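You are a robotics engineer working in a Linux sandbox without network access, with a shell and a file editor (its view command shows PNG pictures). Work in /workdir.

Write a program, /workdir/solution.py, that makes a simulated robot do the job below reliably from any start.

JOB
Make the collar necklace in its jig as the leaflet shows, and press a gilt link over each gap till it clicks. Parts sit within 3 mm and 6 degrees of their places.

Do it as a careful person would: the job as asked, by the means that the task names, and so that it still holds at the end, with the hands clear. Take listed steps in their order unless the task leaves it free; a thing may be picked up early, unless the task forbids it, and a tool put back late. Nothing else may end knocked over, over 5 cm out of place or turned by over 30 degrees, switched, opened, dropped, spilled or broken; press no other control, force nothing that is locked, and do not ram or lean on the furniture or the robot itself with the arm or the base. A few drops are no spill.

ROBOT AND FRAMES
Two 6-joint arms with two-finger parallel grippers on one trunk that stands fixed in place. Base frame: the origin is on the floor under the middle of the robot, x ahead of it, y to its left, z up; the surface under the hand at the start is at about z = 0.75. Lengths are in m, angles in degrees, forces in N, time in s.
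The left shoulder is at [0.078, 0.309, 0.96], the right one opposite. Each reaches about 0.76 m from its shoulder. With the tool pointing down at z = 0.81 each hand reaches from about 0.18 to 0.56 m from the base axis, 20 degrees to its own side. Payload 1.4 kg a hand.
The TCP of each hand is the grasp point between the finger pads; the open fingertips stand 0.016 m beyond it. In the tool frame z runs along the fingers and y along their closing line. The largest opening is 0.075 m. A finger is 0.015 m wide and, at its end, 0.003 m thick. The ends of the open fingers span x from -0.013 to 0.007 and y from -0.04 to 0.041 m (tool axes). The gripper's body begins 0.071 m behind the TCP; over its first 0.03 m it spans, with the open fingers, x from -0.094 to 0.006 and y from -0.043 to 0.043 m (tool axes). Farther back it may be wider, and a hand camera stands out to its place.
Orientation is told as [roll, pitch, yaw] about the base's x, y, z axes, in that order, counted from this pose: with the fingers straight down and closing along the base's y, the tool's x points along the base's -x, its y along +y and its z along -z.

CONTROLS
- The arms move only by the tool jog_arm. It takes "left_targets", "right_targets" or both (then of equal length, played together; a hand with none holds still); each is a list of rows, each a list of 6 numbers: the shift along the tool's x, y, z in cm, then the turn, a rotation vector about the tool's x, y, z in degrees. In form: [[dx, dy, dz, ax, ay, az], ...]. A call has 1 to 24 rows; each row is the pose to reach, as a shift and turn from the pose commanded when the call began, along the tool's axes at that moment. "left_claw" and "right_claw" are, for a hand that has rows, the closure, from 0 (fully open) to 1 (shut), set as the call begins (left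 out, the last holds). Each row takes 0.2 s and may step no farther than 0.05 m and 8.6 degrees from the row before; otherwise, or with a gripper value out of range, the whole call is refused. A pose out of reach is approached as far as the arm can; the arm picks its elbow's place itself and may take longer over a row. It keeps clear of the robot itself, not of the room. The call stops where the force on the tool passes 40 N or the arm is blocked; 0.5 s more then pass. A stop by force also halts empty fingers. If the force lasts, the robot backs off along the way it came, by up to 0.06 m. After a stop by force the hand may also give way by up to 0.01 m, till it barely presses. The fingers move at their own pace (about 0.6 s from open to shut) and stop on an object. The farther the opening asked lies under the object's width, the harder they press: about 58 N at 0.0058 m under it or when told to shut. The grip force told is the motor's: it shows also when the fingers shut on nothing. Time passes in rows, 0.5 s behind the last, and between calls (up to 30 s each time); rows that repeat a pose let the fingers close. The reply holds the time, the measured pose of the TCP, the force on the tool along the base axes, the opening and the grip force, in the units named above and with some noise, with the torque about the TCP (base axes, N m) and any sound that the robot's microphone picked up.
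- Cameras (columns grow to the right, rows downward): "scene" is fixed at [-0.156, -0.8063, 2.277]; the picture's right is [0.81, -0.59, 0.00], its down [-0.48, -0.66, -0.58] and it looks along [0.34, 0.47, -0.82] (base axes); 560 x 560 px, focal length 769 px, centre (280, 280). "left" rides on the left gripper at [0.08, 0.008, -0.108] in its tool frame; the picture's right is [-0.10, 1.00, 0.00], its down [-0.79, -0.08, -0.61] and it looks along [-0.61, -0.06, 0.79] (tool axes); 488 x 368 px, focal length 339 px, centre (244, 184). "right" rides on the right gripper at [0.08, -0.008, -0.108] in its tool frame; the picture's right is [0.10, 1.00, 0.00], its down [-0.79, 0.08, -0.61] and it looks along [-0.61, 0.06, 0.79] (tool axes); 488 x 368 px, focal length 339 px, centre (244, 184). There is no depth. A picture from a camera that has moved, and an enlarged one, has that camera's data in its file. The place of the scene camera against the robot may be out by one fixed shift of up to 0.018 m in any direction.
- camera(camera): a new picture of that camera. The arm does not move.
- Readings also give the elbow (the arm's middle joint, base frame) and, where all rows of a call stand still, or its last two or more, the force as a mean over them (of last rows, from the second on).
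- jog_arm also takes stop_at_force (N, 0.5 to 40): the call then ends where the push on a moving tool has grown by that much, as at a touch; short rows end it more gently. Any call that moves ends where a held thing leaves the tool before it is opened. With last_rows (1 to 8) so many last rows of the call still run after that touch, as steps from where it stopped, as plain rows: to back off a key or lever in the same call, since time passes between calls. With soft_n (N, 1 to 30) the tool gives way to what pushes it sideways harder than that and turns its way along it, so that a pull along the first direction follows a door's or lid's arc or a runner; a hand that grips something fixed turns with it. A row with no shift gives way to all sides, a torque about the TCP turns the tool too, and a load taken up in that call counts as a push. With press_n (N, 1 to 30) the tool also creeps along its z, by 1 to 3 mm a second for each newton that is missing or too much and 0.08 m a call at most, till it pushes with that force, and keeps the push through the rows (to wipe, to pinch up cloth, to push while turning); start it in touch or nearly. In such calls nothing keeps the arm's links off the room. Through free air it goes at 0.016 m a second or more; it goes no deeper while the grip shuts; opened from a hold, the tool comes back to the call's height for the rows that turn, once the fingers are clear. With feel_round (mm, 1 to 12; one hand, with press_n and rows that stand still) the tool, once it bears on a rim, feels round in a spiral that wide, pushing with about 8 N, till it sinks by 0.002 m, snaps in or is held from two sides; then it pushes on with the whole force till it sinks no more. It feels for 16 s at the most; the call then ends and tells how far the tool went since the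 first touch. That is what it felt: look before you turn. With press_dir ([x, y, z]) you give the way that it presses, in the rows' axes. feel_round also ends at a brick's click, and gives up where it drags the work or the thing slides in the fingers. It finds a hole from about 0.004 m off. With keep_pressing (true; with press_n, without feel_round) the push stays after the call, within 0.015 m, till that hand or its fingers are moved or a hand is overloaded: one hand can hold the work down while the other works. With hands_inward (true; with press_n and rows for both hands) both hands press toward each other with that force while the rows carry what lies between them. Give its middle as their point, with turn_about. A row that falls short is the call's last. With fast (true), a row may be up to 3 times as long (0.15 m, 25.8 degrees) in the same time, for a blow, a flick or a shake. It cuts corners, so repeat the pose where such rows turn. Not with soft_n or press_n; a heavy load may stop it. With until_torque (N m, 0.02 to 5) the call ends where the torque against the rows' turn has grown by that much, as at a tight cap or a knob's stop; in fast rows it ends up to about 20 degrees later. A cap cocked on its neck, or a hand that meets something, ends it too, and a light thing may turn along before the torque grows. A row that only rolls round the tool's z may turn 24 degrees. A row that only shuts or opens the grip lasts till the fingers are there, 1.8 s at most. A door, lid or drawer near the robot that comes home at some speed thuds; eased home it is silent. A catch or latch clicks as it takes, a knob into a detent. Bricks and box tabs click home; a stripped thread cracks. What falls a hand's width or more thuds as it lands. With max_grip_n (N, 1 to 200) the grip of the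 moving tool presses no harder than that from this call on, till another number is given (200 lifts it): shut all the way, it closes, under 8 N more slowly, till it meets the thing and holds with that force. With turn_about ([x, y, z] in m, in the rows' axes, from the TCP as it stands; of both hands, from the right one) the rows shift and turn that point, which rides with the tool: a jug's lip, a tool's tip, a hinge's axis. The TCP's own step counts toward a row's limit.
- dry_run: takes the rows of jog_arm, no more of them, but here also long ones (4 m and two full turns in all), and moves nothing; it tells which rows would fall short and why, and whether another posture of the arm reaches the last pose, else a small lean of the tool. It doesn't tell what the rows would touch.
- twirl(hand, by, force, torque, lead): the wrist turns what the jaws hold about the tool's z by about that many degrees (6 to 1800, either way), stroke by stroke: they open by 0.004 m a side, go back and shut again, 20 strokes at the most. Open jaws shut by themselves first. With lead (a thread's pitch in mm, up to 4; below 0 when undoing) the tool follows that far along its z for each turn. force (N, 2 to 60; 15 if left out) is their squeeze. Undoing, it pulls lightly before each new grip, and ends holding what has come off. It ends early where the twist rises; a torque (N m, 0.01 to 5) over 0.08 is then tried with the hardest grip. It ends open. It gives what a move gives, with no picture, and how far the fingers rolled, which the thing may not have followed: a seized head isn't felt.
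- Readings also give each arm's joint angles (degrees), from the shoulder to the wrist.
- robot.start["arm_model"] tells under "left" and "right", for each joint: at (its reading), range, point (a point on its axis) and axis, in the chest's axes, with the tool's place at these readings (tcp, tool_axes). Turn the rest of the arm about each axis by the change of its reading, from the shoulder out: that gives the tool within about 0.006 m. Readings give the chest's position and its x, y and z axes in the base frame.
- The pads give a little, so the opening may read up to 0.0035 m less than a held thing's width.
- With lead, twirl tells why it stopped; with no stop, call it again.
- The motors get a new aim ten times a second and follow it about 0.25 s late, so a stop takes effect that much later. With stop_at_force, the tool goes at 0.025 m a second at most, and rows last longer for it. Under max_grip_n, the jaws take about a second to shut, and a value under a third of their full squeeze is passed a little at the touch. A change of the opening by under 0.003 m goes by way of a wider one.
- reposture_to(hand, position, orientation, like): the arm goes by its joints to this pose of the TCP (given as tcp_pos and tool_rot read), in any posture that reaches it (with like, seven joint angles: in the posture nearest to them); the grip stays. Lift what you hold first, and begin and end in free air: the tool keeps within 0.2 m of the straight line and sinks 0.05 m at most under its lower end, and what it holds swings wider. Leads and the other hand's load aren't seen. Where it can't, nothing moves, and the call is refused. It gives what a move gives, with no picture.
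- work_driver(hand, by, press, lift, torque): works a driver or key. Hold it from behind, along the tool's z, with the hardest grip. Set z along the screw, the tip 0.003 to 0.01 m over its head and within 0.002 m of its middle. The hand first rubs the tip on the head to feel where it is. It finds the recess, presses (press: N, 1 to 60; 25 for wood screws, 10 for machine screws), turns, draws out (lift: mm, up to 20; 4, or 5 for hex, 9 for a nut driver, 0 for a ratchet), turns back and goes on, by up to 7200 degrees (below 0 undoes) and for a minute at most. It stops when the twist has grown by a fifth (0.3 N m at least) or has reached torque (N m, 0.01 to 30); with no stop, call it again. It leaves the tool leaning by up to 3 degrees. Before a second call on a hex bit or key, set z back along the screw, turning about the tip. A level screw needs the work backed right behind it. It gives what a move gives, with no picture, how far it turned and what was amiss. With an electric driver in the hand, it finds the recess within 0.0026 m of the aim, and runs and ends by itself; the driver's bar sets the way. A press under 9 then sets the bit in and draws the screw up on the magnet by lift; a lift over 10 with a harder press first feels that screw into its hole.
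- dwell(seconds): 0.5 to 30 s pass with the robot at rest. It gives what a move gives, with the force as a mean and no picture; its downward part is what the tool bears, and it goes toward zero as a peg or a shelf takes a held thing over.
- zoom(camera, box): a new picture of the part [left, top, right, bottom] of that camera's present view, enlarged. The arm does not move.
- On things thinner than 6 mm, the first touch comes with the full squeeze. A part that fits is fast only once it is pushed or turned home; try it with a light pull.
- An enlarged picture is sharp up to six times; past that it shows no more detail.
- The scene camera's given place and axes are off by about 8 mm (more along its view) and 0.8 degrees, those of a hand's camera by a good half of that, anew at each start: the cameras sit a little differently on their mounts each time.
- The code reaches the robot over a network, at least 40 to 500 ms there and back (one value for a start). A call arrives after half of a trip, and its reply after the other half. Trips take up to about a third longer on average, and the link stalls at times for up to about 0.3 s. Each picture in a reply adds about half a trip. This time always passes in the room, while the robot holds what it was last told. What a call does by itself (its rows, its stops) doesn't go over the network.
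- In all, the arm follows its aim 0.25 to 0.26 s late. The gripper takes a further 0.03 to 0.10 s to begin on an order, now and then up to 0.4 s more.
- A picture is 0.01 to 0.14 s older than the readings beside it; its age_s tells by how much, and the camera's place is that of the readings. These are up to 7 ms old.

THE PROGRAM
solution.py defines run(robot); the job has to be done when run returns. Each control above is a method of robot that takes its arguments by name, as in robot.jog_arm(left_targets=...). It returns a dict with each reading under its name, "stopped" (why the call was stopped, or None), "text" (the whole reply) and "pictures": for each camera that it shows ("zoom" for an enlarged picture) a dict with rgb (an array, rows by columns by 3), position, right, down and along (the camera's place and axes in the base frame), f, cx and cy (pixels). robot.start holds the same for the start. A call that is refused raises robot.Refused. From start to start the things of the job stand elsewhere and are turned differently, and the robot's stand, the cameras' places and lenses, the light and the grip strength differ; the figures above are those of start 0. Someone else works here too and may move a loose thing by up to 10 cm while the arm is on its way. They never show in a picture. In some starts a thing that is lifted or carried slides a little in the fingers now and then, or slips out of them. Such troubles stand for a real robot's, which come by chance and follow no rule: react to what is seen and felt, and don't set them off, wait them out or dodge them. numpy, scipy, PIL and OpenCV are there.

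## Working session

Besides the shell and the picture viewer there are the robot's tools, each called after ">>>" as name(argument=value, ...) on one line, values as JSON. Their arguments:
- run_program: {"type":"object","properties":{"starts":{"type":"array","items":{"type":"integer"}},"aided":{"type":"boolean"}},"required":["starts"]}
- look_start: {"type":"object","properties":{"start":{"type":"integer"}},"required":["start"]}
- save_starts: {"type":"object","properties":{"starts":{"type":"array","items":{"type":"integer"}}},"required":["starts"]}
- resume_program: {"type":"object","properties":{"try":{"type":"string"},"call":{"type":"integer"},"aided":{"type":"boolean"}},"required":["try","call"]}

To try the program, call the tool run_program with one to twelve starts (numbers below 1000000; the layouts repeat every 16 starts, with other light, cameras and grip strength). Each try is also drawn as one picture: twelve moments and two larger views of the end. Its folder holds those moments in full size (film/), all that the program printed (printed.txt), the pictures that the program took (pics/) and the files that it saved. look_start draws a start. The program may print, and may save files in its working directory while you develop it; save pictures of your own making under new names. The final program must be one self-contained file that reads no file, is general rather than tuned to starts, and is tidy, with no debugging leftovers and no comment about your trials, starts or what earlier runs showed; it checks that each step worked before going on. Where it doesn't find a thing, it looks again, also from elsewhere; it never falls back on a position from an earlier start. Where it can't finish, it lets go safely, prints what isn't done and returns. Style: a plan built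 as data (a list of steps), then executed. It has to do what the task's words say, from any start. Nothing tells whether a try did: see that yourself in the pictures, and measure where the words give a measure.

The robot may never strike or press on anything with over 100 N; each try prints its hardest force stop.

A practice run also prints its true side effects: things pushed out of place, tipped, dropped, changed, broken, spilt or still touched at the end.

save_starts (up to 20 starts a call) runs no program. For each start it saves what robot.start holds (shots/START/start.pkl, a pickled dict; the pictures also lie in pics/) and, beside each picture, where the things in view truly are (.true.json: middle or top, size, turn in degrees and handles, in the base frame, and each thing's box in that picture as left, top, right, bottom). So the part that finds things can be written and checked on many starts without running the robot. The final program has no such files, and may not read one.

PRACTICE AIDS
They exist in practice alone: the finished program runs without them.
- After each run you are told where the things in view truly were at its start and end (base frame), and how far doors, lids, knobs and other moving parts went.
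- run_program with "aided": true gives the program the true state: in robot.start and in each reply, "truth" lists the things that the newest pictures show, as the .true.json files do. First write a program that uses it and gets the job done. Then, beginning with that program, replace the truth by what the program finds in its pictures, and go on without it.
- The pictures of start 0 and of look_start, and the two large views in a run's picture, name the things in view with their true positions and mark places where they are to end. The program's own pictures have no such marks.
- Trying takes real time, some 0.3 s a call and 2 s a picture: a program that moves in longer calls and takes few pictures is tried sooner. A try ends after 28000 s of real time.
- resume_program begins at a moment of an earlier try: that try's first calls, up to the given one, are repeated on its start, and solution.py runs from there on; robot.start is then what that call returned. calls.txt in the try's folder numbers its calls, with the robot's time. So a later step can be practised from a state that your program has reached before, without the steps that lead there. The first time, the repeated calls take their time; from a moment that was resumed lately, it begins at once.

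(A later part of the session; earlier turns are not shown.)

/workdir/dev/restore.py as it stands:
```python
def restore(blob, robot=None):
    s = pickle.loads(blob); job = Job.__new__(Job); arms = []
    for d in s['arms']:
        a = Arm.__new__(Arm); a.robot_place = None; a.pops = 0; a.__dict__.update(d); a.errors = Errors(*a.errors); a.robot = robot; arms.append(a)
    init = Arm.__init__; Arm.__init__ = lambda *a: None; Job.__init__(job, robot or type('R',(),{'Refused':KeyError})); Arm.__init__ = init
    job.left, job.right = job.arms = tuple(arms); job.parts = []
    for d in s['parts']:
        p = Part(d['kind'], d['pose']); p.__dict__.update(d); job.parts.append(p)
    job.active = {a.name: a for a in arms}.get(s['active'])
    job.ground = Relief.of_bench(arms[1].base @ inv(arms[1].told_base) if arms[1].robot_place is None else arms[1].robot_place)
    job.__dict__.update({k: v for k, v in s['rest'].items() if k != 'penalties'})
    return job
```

>>> run_program(starts=[10000,11009,12018,13027,14036,15045,16054,17063,18072,19081,20090,21099], aided=false)

```text
start 10000: the program ran to its end; ended at 1568 s after 812 calls; force stops 0; side effects: none; picture: runs/041_start10000/film.png
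truly, at the start (base frame, m): centre plaque middle [0.335, -0.347, 0.763], turned -108.0 degrees; painted plaque middle [0.397, 0.357, 0.763], turned -82.0 degrees; painted plaque middle [0.566, 0.23, 0.763], turned -95.0 degrees; painted plaque middle [0.296, 0.336, 0.763], turned -46.0 degrees; painted plaque middle [0.471, 0.211, 0.763], turned -101.0 degrees; painted plaque middle [0.411, 0.19, 0.763], turned 90.0 degrees; painted plaque middle [0.498, 0.335, 0.763], turned 36.0 degrees; painted plaque middle [0.327, 0.197, 0.763], turned -94.0 degrees; painted plaque middle [0.59, 0.367, 0.763], turned 97.0 degrees; gilt link middle [0.571, -0.235, 0.767], turned -19.0 degrees; gilt link middle [0.627, -0.252, 0.758], turned -97.0 degrees; gilt link middle [0.461, -0.227, 0.766], turned -61.0 degrees; gilt link middle [0.305, -0.165, 0.766], turned -122.0 degrees; gilt link middle [0.48, -0.299, 0.768], turned -173.0 degrees; gilt link middle [0.335, -0.233, 0.766], turned 169.0 degrees; gilt link middle [0.5, -0.399, 0.758], turned -147.0 degrees
truly, at the end (base frame, m): centre plaque middle [0.372, 0.001, 0.775], turned 90.0 degrees; painted plaque middle [0.402, 0.052, 0.775], turned 50.0 degrees; painted plaque middle [0.448, -0.077, 0.775], turned 170.0 degrees; painted plaque middle [0.501, -0.067, 0.775], turned -150.0 degrees; painted plaque middle [0.536, 0.028, 0.775], turned -71.0 degrees; painted plaque middle [0.536, -0.027, 0.775], turned -110.0 degrees; painted plaque middle [0.502, 0.069, 0.775], turned -31.0 degrees; painted plaque middle [0.449, 0.079, 0.775], turned 10.0 degrees; painted plaque middle [0.401, -0.05, 0.775], turned 129.0 degrees; gilt link middle [0.424, -0.064, 0.783], turned -10.0 degrees; gilt link middle [0.52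, -0.048, 0.783], turned -110.0 degrees; gilt link middle [0.391, -0.025, 0.783], turned 129.0 degrees; gilt link middle [0.52, 0.049, 0.783], turned -30.0 degrees; gilt link middle [0.391, 0.028, 0.783], turned -89.0 degrees; gilt link middle [0.538, 0.0, 0.783], turned 111.0 degrees; gilt link middle [0.424, 0.067, 0.783], turned -130.0 degrees
join link -120: the fingers did not close on the part as meant
Done: nine plaques lie in their pockets and nine links have clicked.

start 11009: the program ran to its end; ended at 1875 s after 926 calls; force stops 0; side effects: none; picture: runs/041_start11009/film.png
truly, at the start (base frame, m): centre plaque middle [0.318, -0.339, 0.763], turned -166.0 degrees; painted plaque middle [0.417, 0.316, 0.763], turned -105.0 degrees; painted plaque middle [0.567, 0.312, 0.763], turned -22.0 degrees; painted plaque middle [0.294, 0.162, 0.763], turned 38.0 degrees; painted plaque middle [0.507, 0.136, 0.763], turned 102.0 degrees; painted plaque middle [0.305, 0.273, 0.763], turned -160.0 degrees; painted plaque middle [0.405, 0.124, 0.763], turned -42.0 degrees; painted plaque middle [0.29, 0.085, 0.763], turned -82.0 degrees; painted plaque middle [0.521, 0.221, 0.763], turned 125.0 degrees; gilt link middle [0.582, -0.282, 0.766], turned 8.0 degrees; gilt link middle [0.568, -0.406, 0.766], turned 20.0 degrees; gilt link middle [0.516, -0.281, 0.764], turned -155.0 degrees; gilt link middle [0.45, -0.333, 0.766], turned 126.0 degrees; gilt link middle [0.295, -0.259, 0.766], turned -37.0 degrees; gilt link middle [0.52, -0.429, 0.761], turned 56.0 degrees; gilt link middle [0.4, -0.267, 0.764], turned 99.0 degrees
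truly, at the end (base frame, m): centre plaque middle [0.372, -0.049, 0.775], turned 90.0 degrees; painted plaque middle [0.402, 0.002, 0.775], turned 50.0 degrees; painted plaque middle [0.448, -0.127, 0.775], turned 169.0 degrees; painted plaque middle [0.501, -0.118, 0.775], turned -151.0 degrees; painted plaque middle [0.536, -0.077, 0.775], turned -110.0 degrees; painted plaque middle [0.536, -0.022, 0.775], turned -70.0 degrees; painted plaque middle [0.501, 0.019, 0.775], turned -31.0 degrees; painted plaque middle [0.448, 0.029, 0.775], turned 10.0 degrees; painted plaque middle [0.401, -0.1, 0.775], turned 130.0 degrees; gilt link middle [0.538, -0.049, 0.783], turned 110.0 degrees; gilt link middle [0.52, -0.001, 0.783], turned 150.0 degrees; gilt link middle [0.52, -0.098, 0.783], turned -110.0 degrees; gilt link middle [0.475, 0.025, 0.783], turned -170.0 degrees; gilt link middle [0.424, 0.017, 0.783], turned 50.0 degrees; gilt link middle [0.424, -0.115, 0.783], turned 169.0 degrees; gilt link middle [0.475, -0.124, 0.783], turned 30.0 degrees
lay white 180: the part is no longer where it was
Done: nine plaques lie in their pockets and nine links have clicked.

start 12018: the program ran to its end; ended at 1586 s after 769 calls; force stops 0; side effects: none; picture: runs/041_start12018/film.png
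truly, at the start (base frame, m): centre plaque middle [0.258, -0.36, 0.763], turned 1.0 degrees; painted plaque middle [0.447, 0.09, 0.763], turned 90.0 degrees; painted plaque middle [0.281, 0.178, 0.763], turned 157.0 degrees; painted plaque middle [0.392, 0.177, 0.763], turned -138.0 degrees; painted plaque middle [0.311, 0.09, 0.763], turned 90.0 degrees; painted plaque middle [0.394, 0.279, 0.762], turned -35.0 degrees; painted plaque middle [0.487, 0.247, 0.763], turned -112.0 degrees; gilt link middle [0.515, -0.355, 0.758], turned -46.0 degrees; gilt link middle [0.46, -0.459, 0.766], turned -75.0 degrees; gilt link middle [0.412, -0.367, 0.766], turned -90.0 degrees; gilt link middle [0.313, -0.499, 0.758], turned 124.0 degrees; gilt link middle [0.392, -0.454, 0.766], turned -162.0 degrees; gilt link middle [0.241, -0.424, 0.766], turned 41.0 degrees; gilt link middle [0.272, -0.273, 0.766], turned 10.0 degrees; gilt link middle [0.352, -0.284, 0.766], turned -110.0 degrees; necklace jig middle [0.361, -0.1, 0.765], turned -90.0 degrees
truly, at the end (base frame, m): centre plaque middle [0.271, -0.099, 0.775], turned 90.0 degrees; painted plaque middle [0.301, -0.15, 0.775], turned 131.0 degrees; painted plaque middle [0.348, -0.022, 0.775], turned 10.0 degrees; painted plaque middle [0.402, -0.168, 0.775], turned -150.0 degrees; painted plaque middle [0.436, -0.127, 0.775], turned -109.0 degrees; painted plaque middle [0.437, -0.072, 0.775], turned -70.0 degrees; painted plaque middle [0.402, -0.031, 0.775], turned -30.0 degrees; painted plaque middle [0.349, -0.177, 0.775], turned 170.0 degrees; painted plaque middle [0.302, -0.048, 0.775], turned 50.0 degrees; gilt link middle [0.438, -0.099, 0.783], turned -69.0 degrees; gilt link middle [0.324, -0.033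, 0.783], turned 50.0 degrees; gilt link middle [0.421, -0.149, 0.783], turned -110.0 degrees; gilt link middle [0.324, -0.165, 0.783], turned 170.0 degrees; gilt link middle [0.375, -0.025, 0.783], turned 10.0 degrees; gilt link middle [0.29, -0.074, 0.783], turned 90.0 degrees; gilt link middle [0.376, -0.174, 0.783], turned 29.0 degrees
Done: nine plaques lie in their pockets and nine links have clicked.

start 13027: the program ran to its end; ended at 1507 s after 764 calls; force stops 0; side effects: none; picture: runs/041_start13027/film.png
truly, at the start (base frame, m): centre plaque middle [0.466, -0.39, 0.76], turned 156.0 degrees; painted plaque middle [0.383, 0.381, 0.761], turned -73.0 degrees; painted plaque middle [0.612, 0.203, 0.763], turned -90.0 degrees; painted plaque middle [0.405, 0.282, 0.763], turned 42.0 degrees; painted plaque middle [0.331, 0.214, 0.762], turned -87.0 degrees; painted plaque middle [0.417, 0.192, 0.763], turned 21.0 degrees; painted plaque middle [0.535, 0.21, 0.763], turned 152.0 degrees; painted plaque middle [0.476, 0.3, 0.763], turned -104.0 degrees; painted plaque middle [0.588, 0.292, 0.763], turned 94.0 degrees; gilt link middle [0.601, -0.18, 0.768], turned -70.0 degrees; gilt link middle [0.693, -0.214, 0.758], turned 50.0 degrees; gilt link middle [0.692, -0.338, 0.758], turned -160.0 degrees; gilt link middle [0.491, -0.246, 0.768], turned 54.0 degrees; gilt link middle [0.519, -0.18, 0.766], turned 58.0 degrees; gilt link middle [0.431, -0.163, 0.766], turned -13.0 degrees; gilt link middle [0.391, -0.317, 0.766], turned 34.0 degrees
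truly, at the end (base frame, m): centre plaque middle [0.421, 0.001, 0.775], turned 90.0 degrees; painted plaque middle [0.451, 0.052, 0.775], turned 49.0 degrees; painted plaque middle [0.498, -0.077, 0.775], turned 169.0 degrees; painted plaque middle [0.551, 0.069, 0.775], turned -30.0 degrees; painted plaque middle [0.586, -0.026, 0.775], turned -110.0 degrees; painted plaque middle [0.586, 0.028, 0.775], turned -70.0 degrees; painted plaque middle [0.551, -0.068, 0.775], turned -150.0 degrees; painted plaque middle [0.498, 0.078, 0.775], turned 10.0 degrees; painted plaque middle [0.451, -0.049, 0.775], turned 130.0 degrees; gilt link middle [0.57, 0.049, 0.783], turned -31.0 degrees; gilt link middle [0.474, -0.064, 0.783], turned 170.0 degrees; gilt link middle [0.525, -0.074, 0.783], turned -150.0 degrees; gilt link middle [0.588, 0.001, 0.783], turned 110.0 degrees; gilt link middle [0.44, -0.024, 0.783], turned -50.0 degrees; gilt link middle [0.44, 0.027, 0.783], turned -90.0 degrees; gilt link middle [0.525, 0.075, 0.783], turned -170.0 degrees
Done: nine plaques lie in their pockets and nine links have clicked.

start 14036: the program ran to its end; ended at 5720 s after 2853 calls; force stops 0; side effects: none; picture: runs/041_start14036/film.png
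truly, at the start (base frame, m): centre plaque middle [0.305, -0.32, 0.763], turned -106.0 degrees; painted plaque middle [0.359, 0.278, 0.762], turned 89.0 degrees; painted plaque middle [0.547, 0.09, 0.763], turned 90.0 degrees; painted plaque middle [0.291, 0.08, 0.763], turned -6.0 degrees; painted plaque middle [0.479, 0.09, 0.763], turned 90.0 degrees; painted plaque middle [0.298, 0.166, 0.763], turned 173.0 degrees; painted plaque middle [0.392, 0.178, 0.763], turned -27.0 degrees; painted plaque middle [0.48, 0.276, 0.762], turned -37.0 degrees; gilt link middle [0.634, -0.31, 0.758], turned 34.0 degrees; gilt link middle [0.629, -0.445, 0.758], turned 7.0 degrees; gilt link middle [0.496, -0.502, 0.758], turned 104.0 degrees; gilt link middle [0.311, -0.408, 0.766], turned 170.0 degrees; gilt link middle [0.37, -0.418, 0.766], turned -153.0 degrees; gilt link middle [0.434, -0.499, 0.758], turned -75.0 degrees; gilt link middle [0.305, -0.147, 0.766], turned 2.0 degrees; gilt link middle [0.471, -0.466, 0.766], turned 9.0 degrees
truly, at the end (base frame, m): centre plaque middle [0.371, -0.099, 0.775], turned 90.0 degrees; painted plaque middle [0.401, -0.048, 0.775], turned 50.0 degrees; painted plaque middle [0.448, -0.177, 0.775], turned 170.0 degrees; painted plaque middle [0.5, -0.169, 0.775], turned -150.0 degrees; painted plaque middle [0.536, -0.073, 0.775], turned -70.0 degrees; painted plaque middle [0.536, -0.127, 0.775], turned -110.0 degrees; painted plaque middle [0.501, -0.032, 0.775], turned -31.0 degrees; painted plaque middle [0.448, -0.022, 0.775], turned 10.0 degrees; painted plaque middle [0.4, -0.15, 0.775], turned 131.0 degrees; gilt link middle [0.706, -0.33, 0.758], turned -30.0 degrees; gilt link middle [0.537, -0.1, 0.783],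 turned 109.0 degrees; gilt link middle [0.474, -0.175, 0.783], turned 28.0 degrees; gilt link middle [0.52, -0.051, 0.783], turned 150.0 degrees; gilt link middle [0.475, -0.025, 0.783], turned 10.0 degrees; gilt link middle [0.423, -0.165, 0.783], turned 170.0 degrees; gilt link middle [0.39, -0.073, 0.783], turned -90.0 degrees
join link 160: the part is no longer where it was
join link -160: no such part was found within reach
join link -160: no such part was found within reach
join link -160: no such part was found within reach
join link -160: no such part was found within reach
join link -160: no such part was found within reach
join link -160: no such part was found within reach
join link -160: no such part was found within reach
join link -160: no such part was found within reach
Not done: join link -160; secure

start 15045: the program ran to its end; ended at 1579 s after 839 calls; force stops 0; side effects: none; picture: runs/041_start15045/film.png
truly, at the start (base frame, m): centre plaque middle [0.37, -0.277, 0.763], turned -36.0 degrees; painted plaque middle [0.535, 0.335, 0.763], turned 63.0 degrees; painted plaque middle [0.601, 0.16, 0.763], turned 179.0 degrees; painted plaque middle [0.356, 0.319, 0.763], turned 11.0 degrees; painted plaque middle [0.433, 0.372, 0.763], turned 85.0 degrees; painted plaque middle [0.463, 0.223, 0.763], turned -109.0 degrees; painted plaque middle [0.561, 0.251, 0.763], turned 180.0 degrees; painted plaque middle [0.355, 0.241, 0.763], turned 52.0 degrees; painted plaque middle [0.624, 0.34, 0.763], turned 93.0 degrees; gilt link middle [0.597, -0.358, 0.766], turned 77.0 degrees; gilt link middle [0.671, -0.216, 0.764], turned 109.0 degrees; gilt link middle [0.674, -0.299, 0.758], turned 117.0 degrees;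 gilt link middle [0.35, -0.088, 0.766], turned 79.0 degrees; gilt link middle [0.487, -0.179, 0.768], turned -39.0 degrees; gilt link middle [0.537, -0.345, 0.764], turned -140.0 degrees; gilt link middle [0.425, -0.351, 0.766], turned -180.0 degrees
truly, at the end (base frame, m): centre plaque middle [0.421, 0.002, 0.775], turned 89.0 degrees; painted plaque middle [0.451, 0.052, 0.775], turned 49.0 degrees; painted plaque middle [0.498, -0.077, 0.775], turned 170.0 degrees; painted plaque middle [0.552, 0.069, 0.775], turned -31.0 degrees; painted plaque middle [0.586, 0.028, 0.775], turned -71.0 degrees; painted plaque middle [0.586, -0.027, 0.775], turned -111.0 degrees; painted plaque middle [0.551, -0.067, 0.775], turned -151.0 degrees; painted plaque middle [0.499, 0.078, 0.775], turned 10.0 degrees; painted plaque middle [0.451, -0.049, 0.775], turned 130.0 degrees; gilt link middle [0.57, 0.049, 0.783], turned 150.0 degrees; gilt link middle [0.524, -0.073, 0.783], turned 30.0 degrees; gilt link middle [0.473, -0.065, 0.783], turned -10.0 degrees; gilt link middle [0.441, 0.027, 0.783], turned 89.0 degrees; gilt link middle [0.569, -0.049, 0.783], turned 69.0 degrees; gilt link middle [0.44, -0.025, 0.783], turned -50.0 degrees; gilt link middle [0.588, 0.0, 0.783], turned 110.0 degrees
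lay red 140: the part is no longer where it was
Done: nine plaques lie in their pockets and nine links have clicked.

start 16054: the program ran to its end; ended at 1327 s after 717 calls; force stops 0; side effects: none; picture: runs/041_start16054/film.png
truly, at the start (base frame, m): centre plaque middle [0.258, -0.284, 0.763], turned 147.0 degrees; painted plaque middle [0.351, 0.352, 0.763], turned 75.0 degrees; painted plaque middle [0.534, 0.283, 0.763], turned -96.0 degrees; painted plaque middle [0.448, 0.383, 0.76], turned 161.0 degrees; painted plaque middle [0.429, 0.19, 0.763], turned 90.0 degrees; painted plaque middle [0.446, 0.305, 0.763], turned -66.0 degrees; painted plaque middle [0.367, 0.274, 0.763], turned -30.0 degrees; painted plaque middle [0.264, 0.377, 0.761], turned 173.0 degrees; painted plaque middle [0.531, 0.361, 0.763], turned 96.0 degrees; gilt link middle [0.501, -0.18, 0.768], turned -70.0 degrees; gilt link middle [0.495, -0.293, 0.768], turned 75.0 degrees; gilt link middle [0.581, -0.299, 0.758], turned -31.0 degrees; gilt link middle [0.307, -0.209, 0.766], turned 143.0 degrees; gilt link middle [0.427, -0.34, 0.766], turned -107.0 degrees; gilt link middle [0.388, -0.357, 0.766], turned 91.0 degrees; gilt link middle [0.333, -0.35, 0.766], turned -114.0 degrees
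truly, at the end (base frame, m): centre plaque middle [0.321, 0.001, 0.775], turned 90.0 degrees; painted plaque middle [0.352, 0.051, 0.775], turned 50.0 degrees; painted plaque middle [0.399, 0.078, 0.775], turned 10.0 degrees; painted plaque middle [0.452, -0.068, 0.775], turned -150.0 degrees; painted plaque middle [0.486, -0.027, 0.775], turned -110.0 degrees; painted plaque middle [0.486, 0.027, 0.775], turned -70.0 degrees; painted plaque middle [0.452, 0.069, 0.775], turned -30.0 degrees; painted plaque middle [0.398, -0.078, 0.775], turned 169.0 degrees; painted plaque middle [0.351, -0.05, 0.775], turned 130.0 degrees; gilt link middle [0.34, 0.027, 0.783], turned -90.0 degrees; gilt link middle [0.47, -0.049, 0.783], turned 70.0 degrees; gilt link middle [0.341, -0.025, 0.783], turned 130.0 degrees; gilt link middle [0.488, 0.0, 0.783], turned 109.0 degrees; gilt link middle [0.374, -0.065, 0.783], turned -10.0 degrees; gilt link middle [0.374, 0.066, 0.783], turned -131.0 degrees; gilt link middle [0.426, 0.075, 0.783], turned 10.0 degrees
Done: nine plaques lie in their pockets and nine links have clicked.

start 17063: the program ran to its end; ended at 2274 s after 935 calls; force stops 0; side effects: none; picture: runs/041_start17063/film.png
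truly, at the start (base frame, m): centre plaque middle [0.356, -0.286, 0.763], turned -98.0 degrees; painted plaque middle [0.441, 0.221, 0.763], turned -9.0 degrees; painted plaque middle [0.597, 0.14, 0.763], turned 90.0 degrees; painted plaque middle [0.362, 0.306, 0.763], turned -105.0 degrees; painted plaque middle [0.488, 0.135, 0.763], turned -38.0 degrees; painted plaque middle [0.436, 0.336, 0.761], turned 32.0 degrees; painted plaque middle [0.52, 0.324, 0.762], turned 175.0 degrees; painted plaque middle [0.393, 0.14, 0.763], turned 90.0 degrees; painted plaque middle [0.573, 0.271, 0.763], turned 1.0 degrees; gilt link middle [0.699, -0.396, 0.761], turned 139.0 degrees; gilt link middle [0.611, -0.208, 0.768], turned -123.0 degrees; gilt link middle [0.676, -0.286, 0.756], turned -74.0 degrees; gilt link middle [0.348, -0.192, 0.766], turned -22.0 degrees; gilt link middle [0.438, -0.301, 0.766], turned 45.0 degrees; gilt link middle [0.509, -0.434, 0.758], turned 164.0 degrees; gilt link middle [0.387, -0.398, 0.766], turned -134.0 degrees
truly, at the end (base frame, m): centre plaque middle [0.42, -0.05, 0.775], turned 90.0 degrees; painted plaque middle [0.45, 0.001, 0.775], turned 50.0 degrees; painted plaque middle [0.498, -0.128, 0.775], turned 170.0 degrees; painted plaque middle [0.55, 0.018, 0.775], turned -30.0 degrees; painted plaque middle [0.585, -0.023, 0.775], turned -69.0 degrees; painted plaque middle [0.586, -0.077, 0.775], turned -110.0 degrees; painted plaque middle [0.551, -0.119, 0.775], turned -150.0 degrees; painted plaque middle [0.497, 0.028, 0.775], turned 10.0 degrees; painted plaque middle [0.451, -0.101, 0.775], turned 130.0 degrees; gilt link middle [0.57, -0.099, 0.783], turned -110.0 degrees; gilt link middle [0.587, -0.05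, 0.783], turned -70.0 degrees; gilt link middle [0.525, -0.125, 0.783], turned 30.0 degrees; gilt link middle [0.569, -0.001, 0.783], turned -31.0 degrees; gilt link middle [0.44, -0.076, 0.783], turned 130.0 degrees; gilt link middle [0.439, -0.024, 0.783], turned 90.0 degrees; gilt link middle [0.524, 0.025, 0.783], turned 10.0 degrees
Done: nine plaques lie in their pockets and nine links have clicked.

start 18072: the program ran to its end; ended at 1696 s after 728 calls; force stops 0; side effects: none; picture: runs/041_start18072/film.png
truly, at the start (base frame, m): centre plaque middle [0.297, -0.185, 0.763], turned 16.0 degrees; painted plaque middle [0.432, 0.409, 0.763], turned -180.0 degrees; painted plaque middle [0.55, 0.312, 0.763], turned -1.0 degrees; painted plaque middle [0.288, 0.361, 0.763], turned -9.0 degrees; painted plaque middle [0.509, 0.246, 0.763], turned -57.0 degrees; painted plaque middle [0.313, 0.276, 0.763], turned -132.0 degrees; painted plaque middle [0.43, 0.315, 0.763], turned -103.0 degrees; painted plaque middle [0.51, 0.43, 0.762], turned -61.0 degrees; painted plaque middle [0.576, 0.385, 0.763], turned -84.0 degrees; gilt link middle [0.563, -0.314, 0.766], turned 12.0 degrees; gilt link middle [0.626, -0.16, 0.758], turned -177.0 degrees; gilt link middle [0.606, -0.28, 0.764], turned -144.0 degrees; gilt link middle [0.34, -0.258, 0.766], turned 29.0 degrees; gilt link middle [0.502, -0.357, 0.758], turned -115.0 degrees; gilt link middle [0.377, -0.197, 0.766], turned -137.0 degrees; gilt link middle [0.331, -0.339, 0.758], turned -175.0 degrees
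truly, at the end (base frame, m): centre plaque middle [0.372, 0.051, 0.775], turned 90.0 degrees; painted plaque middle [0.402, 0.101, 0.775], turned 50.0 degrees; painted plaque middle [0.449, 0.128, 0.775], turned 10.0 degrees; painted plaque middle [0.502, 0.119, 0.775], turned -30.0 degrees; painted plaque middle [0.537, 0.077, 0.775], turned -69.0 degrees; painted plaque middle [0.536, 0.023, 0.775], turned -111.0 degrees; painted plaque middle [0.502, -0.018, 0.775], turned -151.0 degrees; painted plaque middle [0.448, -0.028, 0.775], turned 171.0 degrees; painted plaque middle [0.401, 0.0, 0.775], turned 129.0 degrees; gilt link middle [0.539, 0.05, 0.783], turned -70.0 degrees; gilt link middle [0.475, -0.024, 0.783], turned -151.0 degrees; gilt link middle [0.424, -0.016, 0.783], turned 170.0 degrees; gilt link middle [0.521, 0.099, 0.783], turned -30.0 degrees; gilt link middle [0.52, 0.001, 0.783], turned 69.0 degrees; gilt link middle [0.476, 0.125, 0.783], turned -170.0 degrees; gilt link middle [0.391, 0.025, 0.783], turned -52.0 degrees
Done: nine plaques lie in their pockets and nine links have clicked.

start 19081: the program ran to its end; ended at 1538 s after 735 calls; force stops 0; side effects: none; picture: runs/041_start19081/film.png
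truly, at the start (base frame, m): centre plaque middle [0.21, -0.346, 0.763], turned -91.0 degrees; painted plaque middle [0.28, 0.331, 0.761], turned -90.0 degrees; painted plaque middle [0.447, 0.14, 0.763], turned 90.0 degrees; painted plaque middle [0.367, 0.328, 0.762], turned -102.0 degrees; painted plaque middle [0.214, 0.284, 0.763], turned -148.0 degrees; painted plaque middle [0.187, 0.153, 0.763], turned -111.0 degrees; painted plaque middle [0.384, 0.167, 0.763], turned -60.0 degrees; painted plaque middle [0.243, 0.14, 0.763], turned 90.0 degrees; painted plaque middle [0.48, 0.334, 0.76], turned 171.0 degrees; gilt link middle [0.41, -0.238, 0.766], turned 101.0 degrees; gilt link middle [0.464, -0.411, 0.766], turned -177.0 degrees; gilt link middle [0.518, -0.384, 0.758], turned -129.0 degrees; gilt link middle [0.313, -0.437, 0.758], turned 81.0 degrees; gilt link middle [0.275, -0.218, 0.766], turned -80.0 degrees; gilt link middle [0.283, -0.386, 0.766], turned -71.0 degrees; gilt link middle [0.212, -0.184, 0.766], turned -90.0 degrees
truly, at the end (base frame, m): centre plaque middle [0.27, -0.049, 0.775], turned 89.0 degrees; painted plaque middle [0.3, 0.002, 0.775], turned 50.0 degrees; painted plaque middle [0.347, 0.029, 0.775], turned 10.0 degrees; painted plaque middle [0.4, -0.118, 0.775], turned -149.0 degrees; painted plaque middle [0.435, -0.076, 0.775], turned -110.0 degrees; painted plaque middle [0.435, -0.022, 0.775], turned -70.0 degrees; painted plaque middle [0.4, 0.019, 0.775], turned -30.0 degrees; painted plaque middle [0.347, -0.127, 0.775], turned 170.0 degrees; painted plaque middle [0.3, -0.1, 0.775], turned 131.0 degrees; gilt link middle [0.323, 0.017, 0.783], turned -130.0 degrees; gilt link middle [0.374, 0.026,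 0.783], turned 10.0 degrees; gilt link middle [0.289, -0.024, 0.783], turned -91.0 degrees; gilt link middle [0.419, 0.0, 0.783], turned 150.0 degrees; gilt link middle [0.418, -0.097, 0.783], turned -110.0 degrees; gilt link middle [0.436, -0.049, 0.783], turned -70.0 degrees; gilt link middle [0.374, -0.124, 0.783], turned 30.0 degrees
Done: nine plaques lie in their pockets and nine links have clicked.

start 20090: the program ran to its end; ended at 1309 s after 666 calls; force stops 0; side effects: none; picture: runs/041_start20090/film.png
truly, at the start (base frame, m): centre plaque middle [0.267, -0.245, 0.763], turned 115.0 degrees; painted plaque middle [0.366, 0.381, 0.761], turned 100.0 degrees; painted plaque middle [0.497, 0.228, 0.763], turned -154.0 degrees; painted plaque middle [0.277, 0.377, 0.762], turned 82.0 degrees; painted plaque middle [0.258, 0.294, 0.763], turned 146.0 degrees; painted plaque middle [0.402, 0.306, 0.763], turned 3.0 degrees; painted plaque middle [0.241, 0.206, 0.763], turned 84.0 degrees; painted plaque middle [0.241, 0.11, 0.763], turned -2.0 degrees; painted plaque middle [0.5, 0.328, 0.763], turned 159.0 degrees; gilt link middle [0.563, -0.318, 0.758], turned 99.0 degrees; gilt link middle [0.577, -0.218, 0.758], turned -25.0 degrees; gilt link middle [0.484, -0.396, 0.758], turned 139.0 degrees; gilt link middle [0.404, -0.218, 0.766], turned 68.0 degrees; gilt link middle [0.27, -0.154, 0.766], turned -158.0 degrees; gilt link middle [0.26, -0.082, 0.766], turned 82.0 degrees; gilt link middle [0.381, -0.18, 0.768], turned -70.0 degrees
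truly, at the end (base frame, m): centre plaque middle [0.321, 0.001, 0.775], turned 90.0 degrees; painted plaque middle [0.351, 0.052, 0.775], turned 50.0 degrees; painted plaque middle [0.398, -0.077, 0.775], turned 170.0 degrees; painted plaque middle [0.452, 0.069, 0.775], turned -30.0 degrees; painted plaque middle [0.486, -0.026, 0.775], turned -110.0 degrees; painted plaque middle [0.486, 0.028, 0.775], turned -70.0 degrees; painted plaque middle [0.452, -0.067, 0.775], turned -150.0 degrees; painted plaque middle [0.398, 0.079, 0.775], turned 11.0 degrees; painted plaque middle [0.352, -0.05, 0.775], turned 130.0 degrees; gilt link middle [0.374, 0.067, 0.783], turned -130.0 degrees; gilt link middle [0.374, -0.065, 0.783], turned -10.0 degrees; gilt link middle [0.34, 0.027, 0.783], turned 91.0 degrees; gilt link middle [0.341, -0.025, 0.783], turned -50.0 degrees; gilt link middle [0.47, 0.05, 0.783], turned 150.0 degrees; gilt link middle [0.425, -0.074, 0.783], turned -150.0 degrees; gilt link middle [0.488, 0.001, 0.783], turned -70.0 degrees
Done: nine plaques lie in their pockets and nine links have clicked.

start 21099: the program ran to its end; ended at 1719 s after 861 calls; force stops 0; side effects: none; picture: runs/041_start21099/film.png
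truly, at the start (base frame, m): centre plaque middle [0.347, -0.136, 0.763], turned 164.0 degrees; painted plaque middle [0.389, 0.417, 0.763], turned 82.0 degrees; painted plaque middle [0.597, 0.24, 0.763], turned 90.0 degrees; painted plaque middle [0.337, 0.127, 0.763], turned -54.0 degrees; painted plaque middle [0.385, 0.318, 0.763], turned 70.0 degrees; painted plaque middle [0.566, 0.414, 0.763], turned 26.0 degrees; painted plaque middle [0.49, 0.334, 0.763], turned 33.0 degrees; painted plaque middle [0.339, 0.218, 0.763], turned 67.0 degrees; painted plaque middle [0.597, 0.34, 0.763], turned 90.0 degrees; gilt link middle [0.623, -0.223, 0.767], turned 14.0 degrees; gilt link middle [0.589, -0.295, 0.764], turned -46.0 degrees; gilt link middle [0.669, -0.182, 0.758], turned -3.0 degrees; gilt link middle [0.498, -0.304, 0.766], turned 80.0 degrees; gilt link middle [0.322, 0.045, 0.758], turned 111.0 degrees; gilt link middle [0.57, -0.351, 0.758], turned -131.0 degrees; gilt link middle [0.52, -0.106, 0.766], turned -91.0 degrees
truly, at the end (base frame, m): centre plaque middle [0.423, 0.052, 0.775], turned 90.0 degrees; painted plaque middle [0.453, 0.103, 0.775], turned 50.0 degrees; painted plaque middle [0.499, -0.026, 0.775], turned 170.0 degrees; painted plaque middle [0.553, 0.12, 0.775], turned -30.0 degrees; painted plaque middle [0.587, 0.024, 0.775], turned -111.0 degrees; painted plaque middle [0.587, 0.078, 0.775], turned -71.0 degrees; painted plaque middle [0.552, -0.017, 0.775], turned -150.0 degrees; painted plaque middle [0.5, 0.13, 0.775], turned 10.0 degrees; painted plaque middle [0.452, 0.001, 0.775], turned 128.0 degrees; gilt link middle [0.571, 0.003, 0.783], turned 69.0 degrees; gilt link middle [0.526, -0.023, 0.783],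 turned -151.0 degrees; gilt link middle [0.571, 0.1, 0.783], turned 149.0 degrees; gilt link middle [0.475, 0.118, 0.783], turned 50.0 degrees; gilt link middle [0.442, 0.078, 0.783], turned 90.0 degrees; gilt link middle [0.475, -0.014, 0.783], turned 170.0 degrees; gilt link middle [0.526, 0.127, 0.783], turned -169.0 degrees
lay green -100: the part is no longer where it was
Done: nine plaques lie in their pockets and nine links have clicked.
```

View /workdir/runs/041_start14036/film.png

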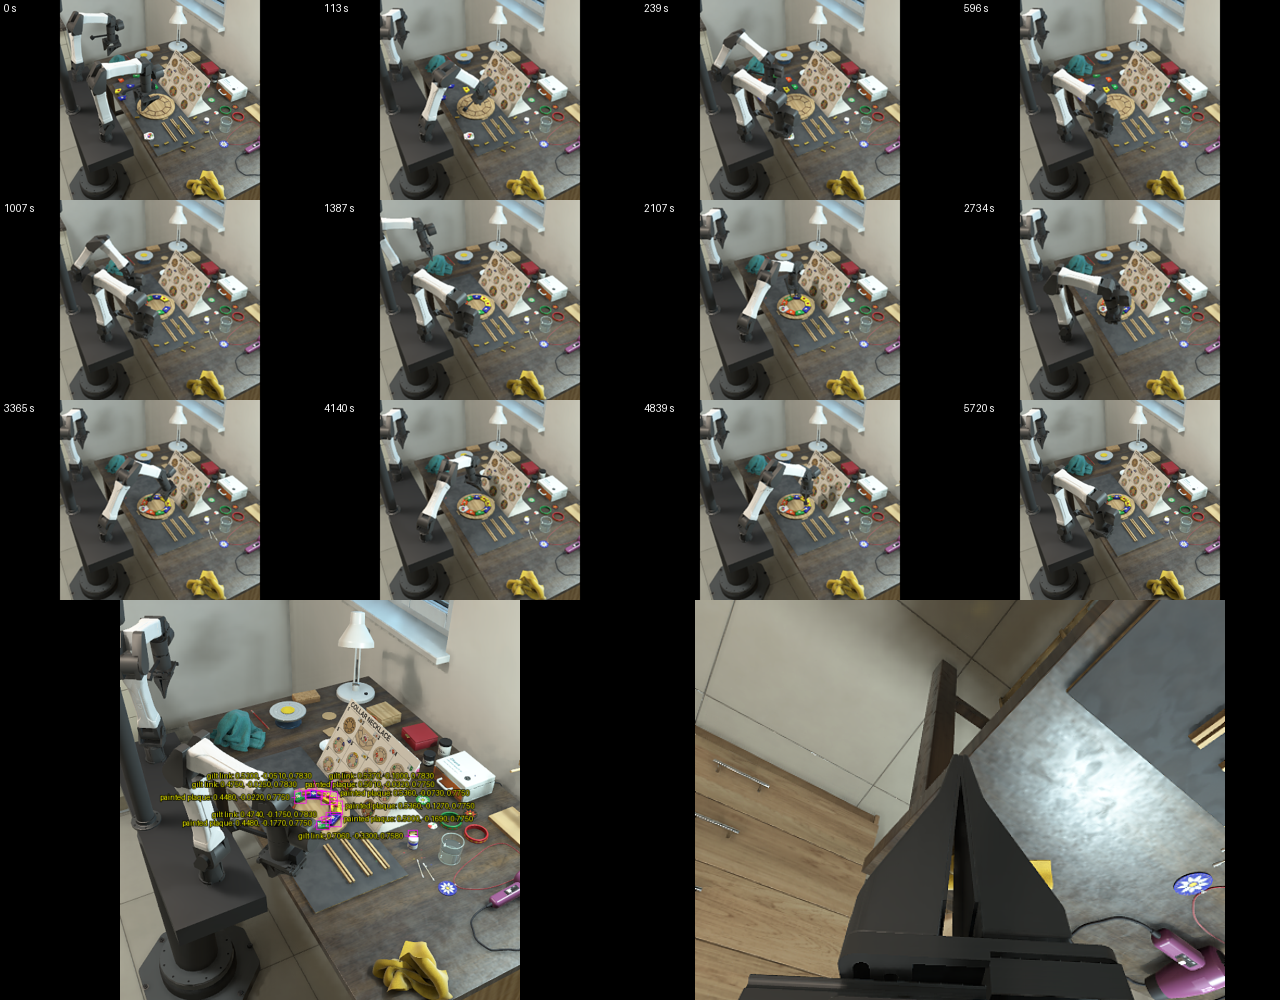

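```bash
cd /workdir && sed -n 1130,1380p solution.py; ls runs/041_start14036; ls runs/041_start14036/pics | wc -l; cat dev/near.py; cat dev/seq.py
```

```text
class Bench:
    """Both arms, what is known of the things on the table, and the ways to find out more."""

    def __init__(self, robot):
        self.left, self.right = self.arms = Arm(robot, 'left', 1), Arm(robot, 'right', -1)
        self.parts = []
        self.hints = []  # places where a part has gone missing
        self.unfound = KIT  # what the last survey has left missing
        self.active = None
        self.ground = None

    def relief(self, without=None):
        return self.ground.with_parts(part for part in self.parts if part is not without)

    def airspace(self):
        """The relief, raised to the height of any part that has not been found."""
        return self.ground.with_parts(self.parts, floor=BOARD_Z + 0.02)

    def park(self, arm):
        """Takes an arm up and out to its own side."""
        rest = np.array([60 * arm.side, -8, 108, 76, 0, 0]) * DEG
        if self.ground is None:
            arm.sweep(np.linspace(arm.aim, rest, 40))
        else:
            arm.travel(rest, self.airspace())

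    def take_turn(self, arm):
        if self.active not in (None, arm):
            self.park(self.active)
        self.active = arm

    def calibrate(self):
        for arm in self.arms:
            self.park(arm)
        for arm in self.arms:
            self.take_turn(arm)
            if not arm.sightings:
                self.first_sighting(arm)
            tried = [posture for posture, _, _ in arm.sightings]
            while (len(arm.sightings) < 11 or arm.mount is arm.told_mount) and len(tried) < 24:
                arm.calibrate()
                self.ground = Relief.of_bench(arm.base @ inv(arm.told_base))
                if len(arm.sightings) >= 4 and arm.mount is arm.told_mount:
                    self.find_fingers(arm)
                room = 0.06 if arm.mount is arm.told_mount else 0.03
                tips, _ = arm.viewpoints(JIG[:3, 3], self.ground, (0.22, 0.28, 0.35, 0.43), (5, 20, 35, 45, 55),
                                         (-30, 0, 30), 0.25, room)
                postures = arm.joints_for(tips)
                novelty = norm((postures[:, None] - tried) * [2.5, 1.5, 1, 1, 1, 0.6], axis=2).min(1)
                tried.append(postures[novelty.argmax()])
                arm.travel(tried[-1], self.ground)
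                shot = arm.shoot()
                arm.note_sighting(shot, search_jig(shot, JIG, 0.06, np.arange(-10, 11, 5) * DEG))
            if len(arm.sightings) < 7 or arm.mount is arm.told_mount:
                raise Setback(f'the {arm.name} camera does not show the jig and the fingers well enough')
            arm.calibrate()
        left, right = self.left.anchor, self.right.anchor
        place = shift(*(left + right) / 2) @ turn(Z, -np.arctan2(*left - right)) @ shift(-ANCHOR[X])
        self.left.robot_place = self.right.robot_place = place
        self.ground = Relief.of_bench(place)

    def first_sighting(self, arm):
        """Looks for the jig from high above the table ahead, and takes the colour balance from its wood."""
        for x, y in ((0.43, 0), (0.5, -0.08), (0.35, 0.08), (0.5, 0.15), (0.35, -0.15)):
            point = np.array([x, y, JIG_Z])
            tips, _ = arm.viewpoints(point, Relief(np.zeros(Relief.CELLS, np.float32)), (0.42, 0.46), (35, 42, 50),
                                     above=0.2)
            postures = arm.joints_for(tips)
            arm.sweep(np.linspace(arm.aim, postures[arm.ease(tips).argmax()], 40), opening=0.0)
            shot = arm.shoot()
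            average = shot.rgb[shot.free > 0].mean(0)
            arm.balance = arm.balance * ROOM_TINT * np.clip(average[1], 105, 145) / average
            shot = arm.shoot()
            fit = search_jig(shot, shift(*point), 0.16, np.arange(-20, 20, 5) * DEG)
            turned = [refine(fit.pose @ turn(Z, k * 40 * DEG), spread(5, 2), [shot], rim_edges, (1.5,))
                      for k in (0, 1, -1)]
            fit = max(turned, key=lambda f: f.matched - 0.5 * f.in_sight + 4 * (f is turned[0]))
            if arm.note_sighting(shot, fit):
                wood = sample(shot.rgb, shot.project(carried(fit.pose, level(circle(0.08, 99), 0)))[None])
                colour = np.median(wood[likeness('wood', wood) > 0.5], axis=0)
                arm.balance = arm.balance * WOOD_TINT * colour[1] / colour
                base = JIG @ inv(fit.pose) @ arm.told_base
                arm.errors = arm.errors._replace(base=motion_between(arm.told_base, base))
                return
        raise Setback(f'the {arm.name} camera does not find the jig')

    def find_fingers(self, arm):
        """Measures where the fingertips are in the camera, against the bright wood of the jig."""
        tips, views = arm.viewpoints(JIG[:3, 3], self.ground, (0.2, 0.22, 0.25, 0.3), (20, 30, 40, 50, 60),
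                                     above=0.08, room=0.025)
        cost = norm(views, axis=1) / unit(views)[:, Z] ** 0.5
        arm.travel(arm.joints_for(tips[cost.argmin()]), self.ground)
        shots = []
        for opening in (0.06, 0.04, 0.02):
            arm.set_jaws(opening)
            shot = arm.shoot(carried(arm.tip, np.array([[0, 0, -0.01]]))[0], 0.11)
            shot.pose, shot.free = arm.told_mount, np.ones_like(shot.free)
            shots.append(shot)

        def find_edges(shot, pose, reach):
            fingers = Shape(finger_solids(shot.opening, 1), None, None)
            return outline_edges(shot, pose, reach, 'finger', fingers, lambda p, _: p[:, Z] < pose[Z, 3] - 0.016)

        fit = refine(np.eye(4), spread(10, 0.01), shots, find_edges, (12, 8, 6, 4, 2, 1.5, 1, 0.6))
        if fit.matched > 0.6 * fit.in_sight:
            arm.mount = inv(fit.pose) @ arm.told_mount
        arm.set_jaws(0.0)

    # -- finding the parts

    def arm_near(self, point):
        """The arm that is best placed to look at a point, with the other one out of its way."""
        arm = min(self.arms, key=lambda a: norm((point - a.base[:3, 3])[:2]) - 0.1 * (a is self.active))
        self.take_turn(arm)
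        return arm

    def go_look(self, arm, point, distances, slant, unlike=()):
        """Brings the camera to look at a point at about a slant, if asked from another side than earlier shots."""
        airspace = self.airspace()
        tips, views = arm.viewpoints(point, airspace, distances, (5, 15, 30, 45, 55), (-40, 0, 40), room=0.012)
        if not len(tips):
            raise Setback(f'the {arm.name} camera cannot be brought to look there')
        postures = arm.joints_for(tips)
        cost = abs(np.arccos(unit(views)[:, Z]) / DEG - slant) / 15 + 15 * norm(views, axis=1)
        cost += 0.5 * norm(postures - arm.aim, axis=1) + 0.3 * abs(postures[:, 4:]).sum(1)
        cost += 2 * ramp(arm.ease(tips), 10 * DEG, 2 * DEG)
        cost += 5 * self.relief().hides(np.tile(point + [0, 0, 0.012], (len(views), 1)), point + views)
        over_beam = carried(inv(arm.robot_place), point + views * (BEAM_TOP - point[Z]) / views[:, Z:])
        cost += 5 * ramp(over_beam[:, X] - BEAM_FRONT, 0.015, -0.01)
        for shot in unlike:
            cost += 6 * ramp(unit(views) @ unit(shot.eye - point), 0.75 if shot is unlike[-1] else 0.95, 1)
        arm.travel(postures[cost.argmin()], airspace, opening=0.0)

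    def close_ups(self, point, width=0.14, earlier=()):
        """Two enlarged pictures of a place, from different sides."""
        arm, shots = self.arm_near(point), []
        for slant in (15, 45):
            self.go_look(arm, point, (0.2, 0.24, 0.28, 0.34), slant, [*earlier, *shots])
            shots.append(arm.shoot(point, width))
        return shots

    def forget(self, part):
        self.parts.remove(part)
        self.hints.append(part.place[:2])

    def discount_known(self, shots):
        """Forgets the loose parts that are no longer in their places, and blanks the known ones in the shots."""
        for part in list(self.parts):
            shares = [colour_share(part.kind, part.pose, shot, self.ground.hides) for shot in shots]
            if part.bearing is None and max((s for s in shares if s is not None), default=1) < 0.3:
                self.forget(part)
        self.blank_known(shots)

    def blank_known(self, shots):
        """Seated parts stay in view unless their like is sought, since something may have fallen on them."""
        for shot, part in itertools.product(shots, self.parts):
            if part.bearing is None or part.kind in self.missing():
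                shot.blank(*part.solids)

    def examine(self, kind, point):
        """Looks closely for a part near a point, twice if in doubt, and adds it to the known ones."""
        shots, fits = [], []
        for _ in range(2):
            shots = self.close_ups(point, earlier=shots)
            self.discount_known(shots)
            relief = self.relief()
            spot = np.r_[point[:2], np.percentile(relief.height(point + level(circle(0.012), 0)), 30)]
            fits.append(recognise(kind, spot, shots, relief))
            point = fits[-1].pose[:3, 3]
            if not 0.45 < fits[-1].share < 0.75:
                break
        fit = max(fits, key=lambda f: f.share)
        inside_another = relief.gap(fit.pose[:3, 3]) < min(self.ground.gap(fit.pose[:3, 3]), 0)
        if fit.share > (0.58 if kind == 'link' else 0.68) and fit.matched > 62 and not inside_another:
            self.parts.append(Part(kind, fit.pose))

    def missing(self):
        return KIT - Counter(part.kind for part in self.parts)

    def overviews(self, places):
        """Pictures from high up, until each of the places has been in plain view or has been looked for twice."""
        places, shots = level(places, BOARD_Z), []
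        chances = np.where(self.ground.height(places, 4) > JIG_Z + 0.01, 0, 2)
        while chances.any():
            due = chances == chances.max()
            width, distances = (0.21, (0.38, 0.44)) if chances.max() == 2 else (0.13, (0.27, 0.33, 0.4))
            near = due & (abs(places - places[due][0]).max(1) < width)
            point = places[near].mean(0)
            arm = self.arm_near(point)
            with contextlib.suppress(Setback):
                self.go_look(arm, point, distances, 15)
            shot = arm.shoot()
            shot.blank(LEAFLET)
            shots.append(shot)
            surroundings = shot.project(places[:, None] + level(circle(0.015, 6), 0)).clip(-1e4, 1e4)
            plain = (sample(shot.free, surroundings).min(1) > 0.99) & (unit(shot.eye - places)[:, Z] > 0.6)
            chances = np.where(plain, 0, chances - near)
        return shots

    def search(self, places):
        """Looks over some places, then closely at whatever may be a missing part."""
        shots = self.overviews(places)
        self.discount_known(shots)
        for kind in (*PAINTS, 'white', 'link'):
            leads = likely_spots(kind, shots, self.ground, self.hints) if self.missing()[kind] else []
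            loose = [part for part in self.parts if part.bearing is None]
            leads = [lead for lead in leads if not any(part.covers(lead) for part in loose)]
            del leads[self.missing()[kind] + 3:]
            while best := range(min(self.missing()[kind], len(leads))):
                with contextlib.suppress(Setback):
                    self.examine(kind, leads.pop(min(best, key=lambda i: norm(leads[i] - self.active.tip[:3, 3]))))
            self.blank_known(shots)
        self.unfound = self.unfound & self.missing()

    def survey(self):
        """Checks that the known parts are still in their places, and finds the others."""
        for places in SEARCH_AREAS * 2:
            self.search(places)
            if not self.missing():
                break
        self.unfound = self.missing()


# ------------------------------------------------------------------------------------ choosing moves

# One pick and place: grasp is an index into GRASPS, spare what the jaws open beyond the part's
# width, and goal where the part is let go: its seat if final, else a place to take it anew from.
# With a skew the hand comes at the part askew, and its closing jaws turn the part by that angle.
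Move = namedtuple('Move', 'cost part arm grasp spare goal final skew', defaults=(0.0,))
SPARES = (14 * MM, 8 * MM)
RELEASE_SPARE = 6 * MM
HOVER = 0.032
REGRASP_COST = 6


def access_costs(arm, grasps, poses, relief, spare):
    """For each pose of a part and each grasp: how awkward the hand's place is; inf if it cannot be there."""
    costs = np.full((len(poses), len(grasps.tip)), np.inf, np.float32)
    upward = np.einsum('pi,gij->pgj', poses[:, Z, :3], grasps.tip[:, :3, :3])
    downward = (upward[..., Z] < -0.5) & (abs(upward[..., Y]) < 0.65)
    for width in np.unique(grasps.width):
        open_above = abs(poses[:, Z, X, None]) < (0.3 if width == LINK_SIZE[Z] else np.inf)  # between the pegs
        pose, grasp = np.nonzero(downward & open_above & (grasps.width == width))
        tips = poses[pose] @ grasps.tip[grasp]
        keep = relief.gap(carried(tips, HAND_CORNERS + [0, width / 2, 0])).min(1) > 0
        keep[keep] = arm.ease(tips[keep]) > 3 * DEG
        pose, grasp, tips = pose[keep], grasp[keep], tips[keep]
        low_and_high = shift(z=[[0], [HOVER]]) @ tips
        ease = arm.ease(low_and_high).min(0)
calls.txt
film
film.png
pics
printed.txt
solution.py
2332
import glob,sys,cv2,numpy as np,json
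from view import mont
ims=[];lab=[]
P=np.array([float(x) for x in sys.argv[2].split(',')]); r=float(sys.argv[3])
for run in sys.argv[1].split(','):
  d='/workdir/runs/'+run.replace('_','_start')
  for f in sorted(glob.glob(d+'/pics/*.png'),key=lambda s:int(s.split('/')[-1].split('_')[0])):
    j=json.load(open(f[:-3]+'json'))
    if 'position' not in j: continue
    if len(sys.argv)>5 and int(f.split("/")[-1].split("_")[0])<int(sys.argv[5]): continue
    v=P-j['position']; c=np.array([v@j['right'],v@j['down'],v@j['along']])
    if c[2]<.05 or c[2]>float(sys.argv[4]): continue
    u=c[:2]/c[2]*j['f']+[j['cx'],j['cy']]; im=cv2.imread(f)[...,::-1]
    if j['f']/c[2]>r and 0<u[0]<im.shape[1] and 0<u[1]<im.shape[0]:
        ims.append(cv2.resize(im,(400,300),interpolation=cv2.INTER_AREA)); lab.append(run+' '+f.split('/')[-1][:-4])
print(len(ims)); mont(ims[:15],'a',3,lab,1)
import glob,sys,cv2
from view import mont
ims=[];lab=[]
for spec in sys.argv[1:]:
    run,idx=spec.split(':')
    for i in idx.split(','):
        f=glob.glob('/workdir/runs/'+run.replace('_','_start')+'/pics/%03d_*.png'%int(i))[0]
        ims.append(cv2.resize(cv2.imread(f)[...,::-1],(320,240),interpolation=cv2.INTER_AREA)); lab.append(run+' '+i)
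mont(ims,'a',4,lab,1)
```

```bash
cd /workdir/dev && python3 near.py 041_14036 0.706,-0.33,0.758 2000 0.5; cat lib.py | head -120
```

```text
1
import glob,pickle,sys,time
exec(''.join(open(f).read() for f in sorted(glob.glob('/workdir/src/[a-y]_*.py'))))
from view import load,pics,mont
np.set_printoptions(linewidth=200,suppress=True,precision=2)
def toolpose(e,h):
    T=shift(*e[h+'_tcp_pos']); T[:3,:3]=Rotation.from_euler('xyz',e[h+'_tool_rot'],degrees=True).as_matrix()@np.diag([-1,1,-1]); return T@TIP_FROM_TCP
def campose(p):
    T=shift(*p['position']); T[:3,:3]=Rotation.from_matrix(np.array([p['right'],p['down'],p['along']]).T).as_matrix(); return T
def dots(im,u,col,k=1):
    for p in u: cv2.circle(im,(int(round((p[0]+.5)*k*4-2)),int(round((p[1]+.5)*k*4-2))),3,col,-1,cv2.LINE_AA,2)
def img(shot): return np.ascontiguousarray(shot.rgb.clip(0,255).astype(np.uint8))
def mm(v): return np.r_[v[:3]/MM,v[3:]/DEG]
def getshot(L,i):
    p,tip,mount,op,bal,n=L['shots'][i]; p=dict(p); p['rgb']=cv2.imdecode(p['rgb'],1); s=Shot(p,None,tip,mount,op,bal); s.index=i; s.ncall=n; return s
def overlay(s,kind,pose,im=None,col=(0,255,255)):
    im=img(s) if im is None else im
    dots(im,s.project(outline_probes(s,SHAPES[kind],pose)[0]) if kind else s.project(carried(pose,RIMS.mean(1))),col); return im
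def crop(im,c,r):
    c=np.clip(c,0,[im.shape[1],im.shape[0]]).astype(int); return cv2.copyMakeBorder(im,r,r,r,r,0)[c[1]:c[1]+2*r,c[0]:c[0]+2*r]
def note(*a): pass
def versus(*a): return ''
JS={0:(.461,0),1:(.461,-.05),2:(.361,-.1),3:(.511,0),4:(.461,-.1),5:(.511,0),6:(.411,0),7:(.511,-.05),8:(.461,.05),9:(.361,-.05),10:(.411,0),11:(.511,.05),12:(.461,.05),13:(.461,0),14:(.511,-.05),15:(.461,0)}
def scatter(panels,cols=3,w=360,h=260):
    ims=[];lab=[]
    C=[(220,0,0),(0,150,0),(0,0,230),(200,130,0),(150,0,180),(0,160,170),(90,90,90),(255,100,160)]
    for title,sets in panels:
        A=np.vstack(sets); lo,hi=np.percentile(A,.2,0),np.percentile(A,99.8,0); im=np.full((h,w,3),255,np.uint8)
        f=lambda p:((p-lo)/(hi-lo+1e-9)*[w-20,-(h-20)]+[10,h-10])
        o=f(np.zeros(2)).astype(int); cv2.line(im,(0,o[1]),(w,o[1]),(170,170,170)); cv2.line(im,(o[0],0),(o[0],h),(170,170,170))
        for s,c in zip(sets,C*9):
            for p in f(s).astype(int): cv2.circle(im,tuple(map(int,p)),1,c,-1)
        cv2.rectangle(im,(0,0),(w-1,h-1),(0,0,0)); cv2.putText(im,f'{title} x {lo[0]:.2f}..{hi[0]:.2f} y {lo[1]:.2f}..{hi[1]:.2f}',(5,h-4),0,.42,(0,0,0),1,cv2.LINE_AA); ims.append(im); lab.append('')
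    mont(ims,'a',cols,lab,1)
exec(open('/workdir/dev/restore.py').read())
```

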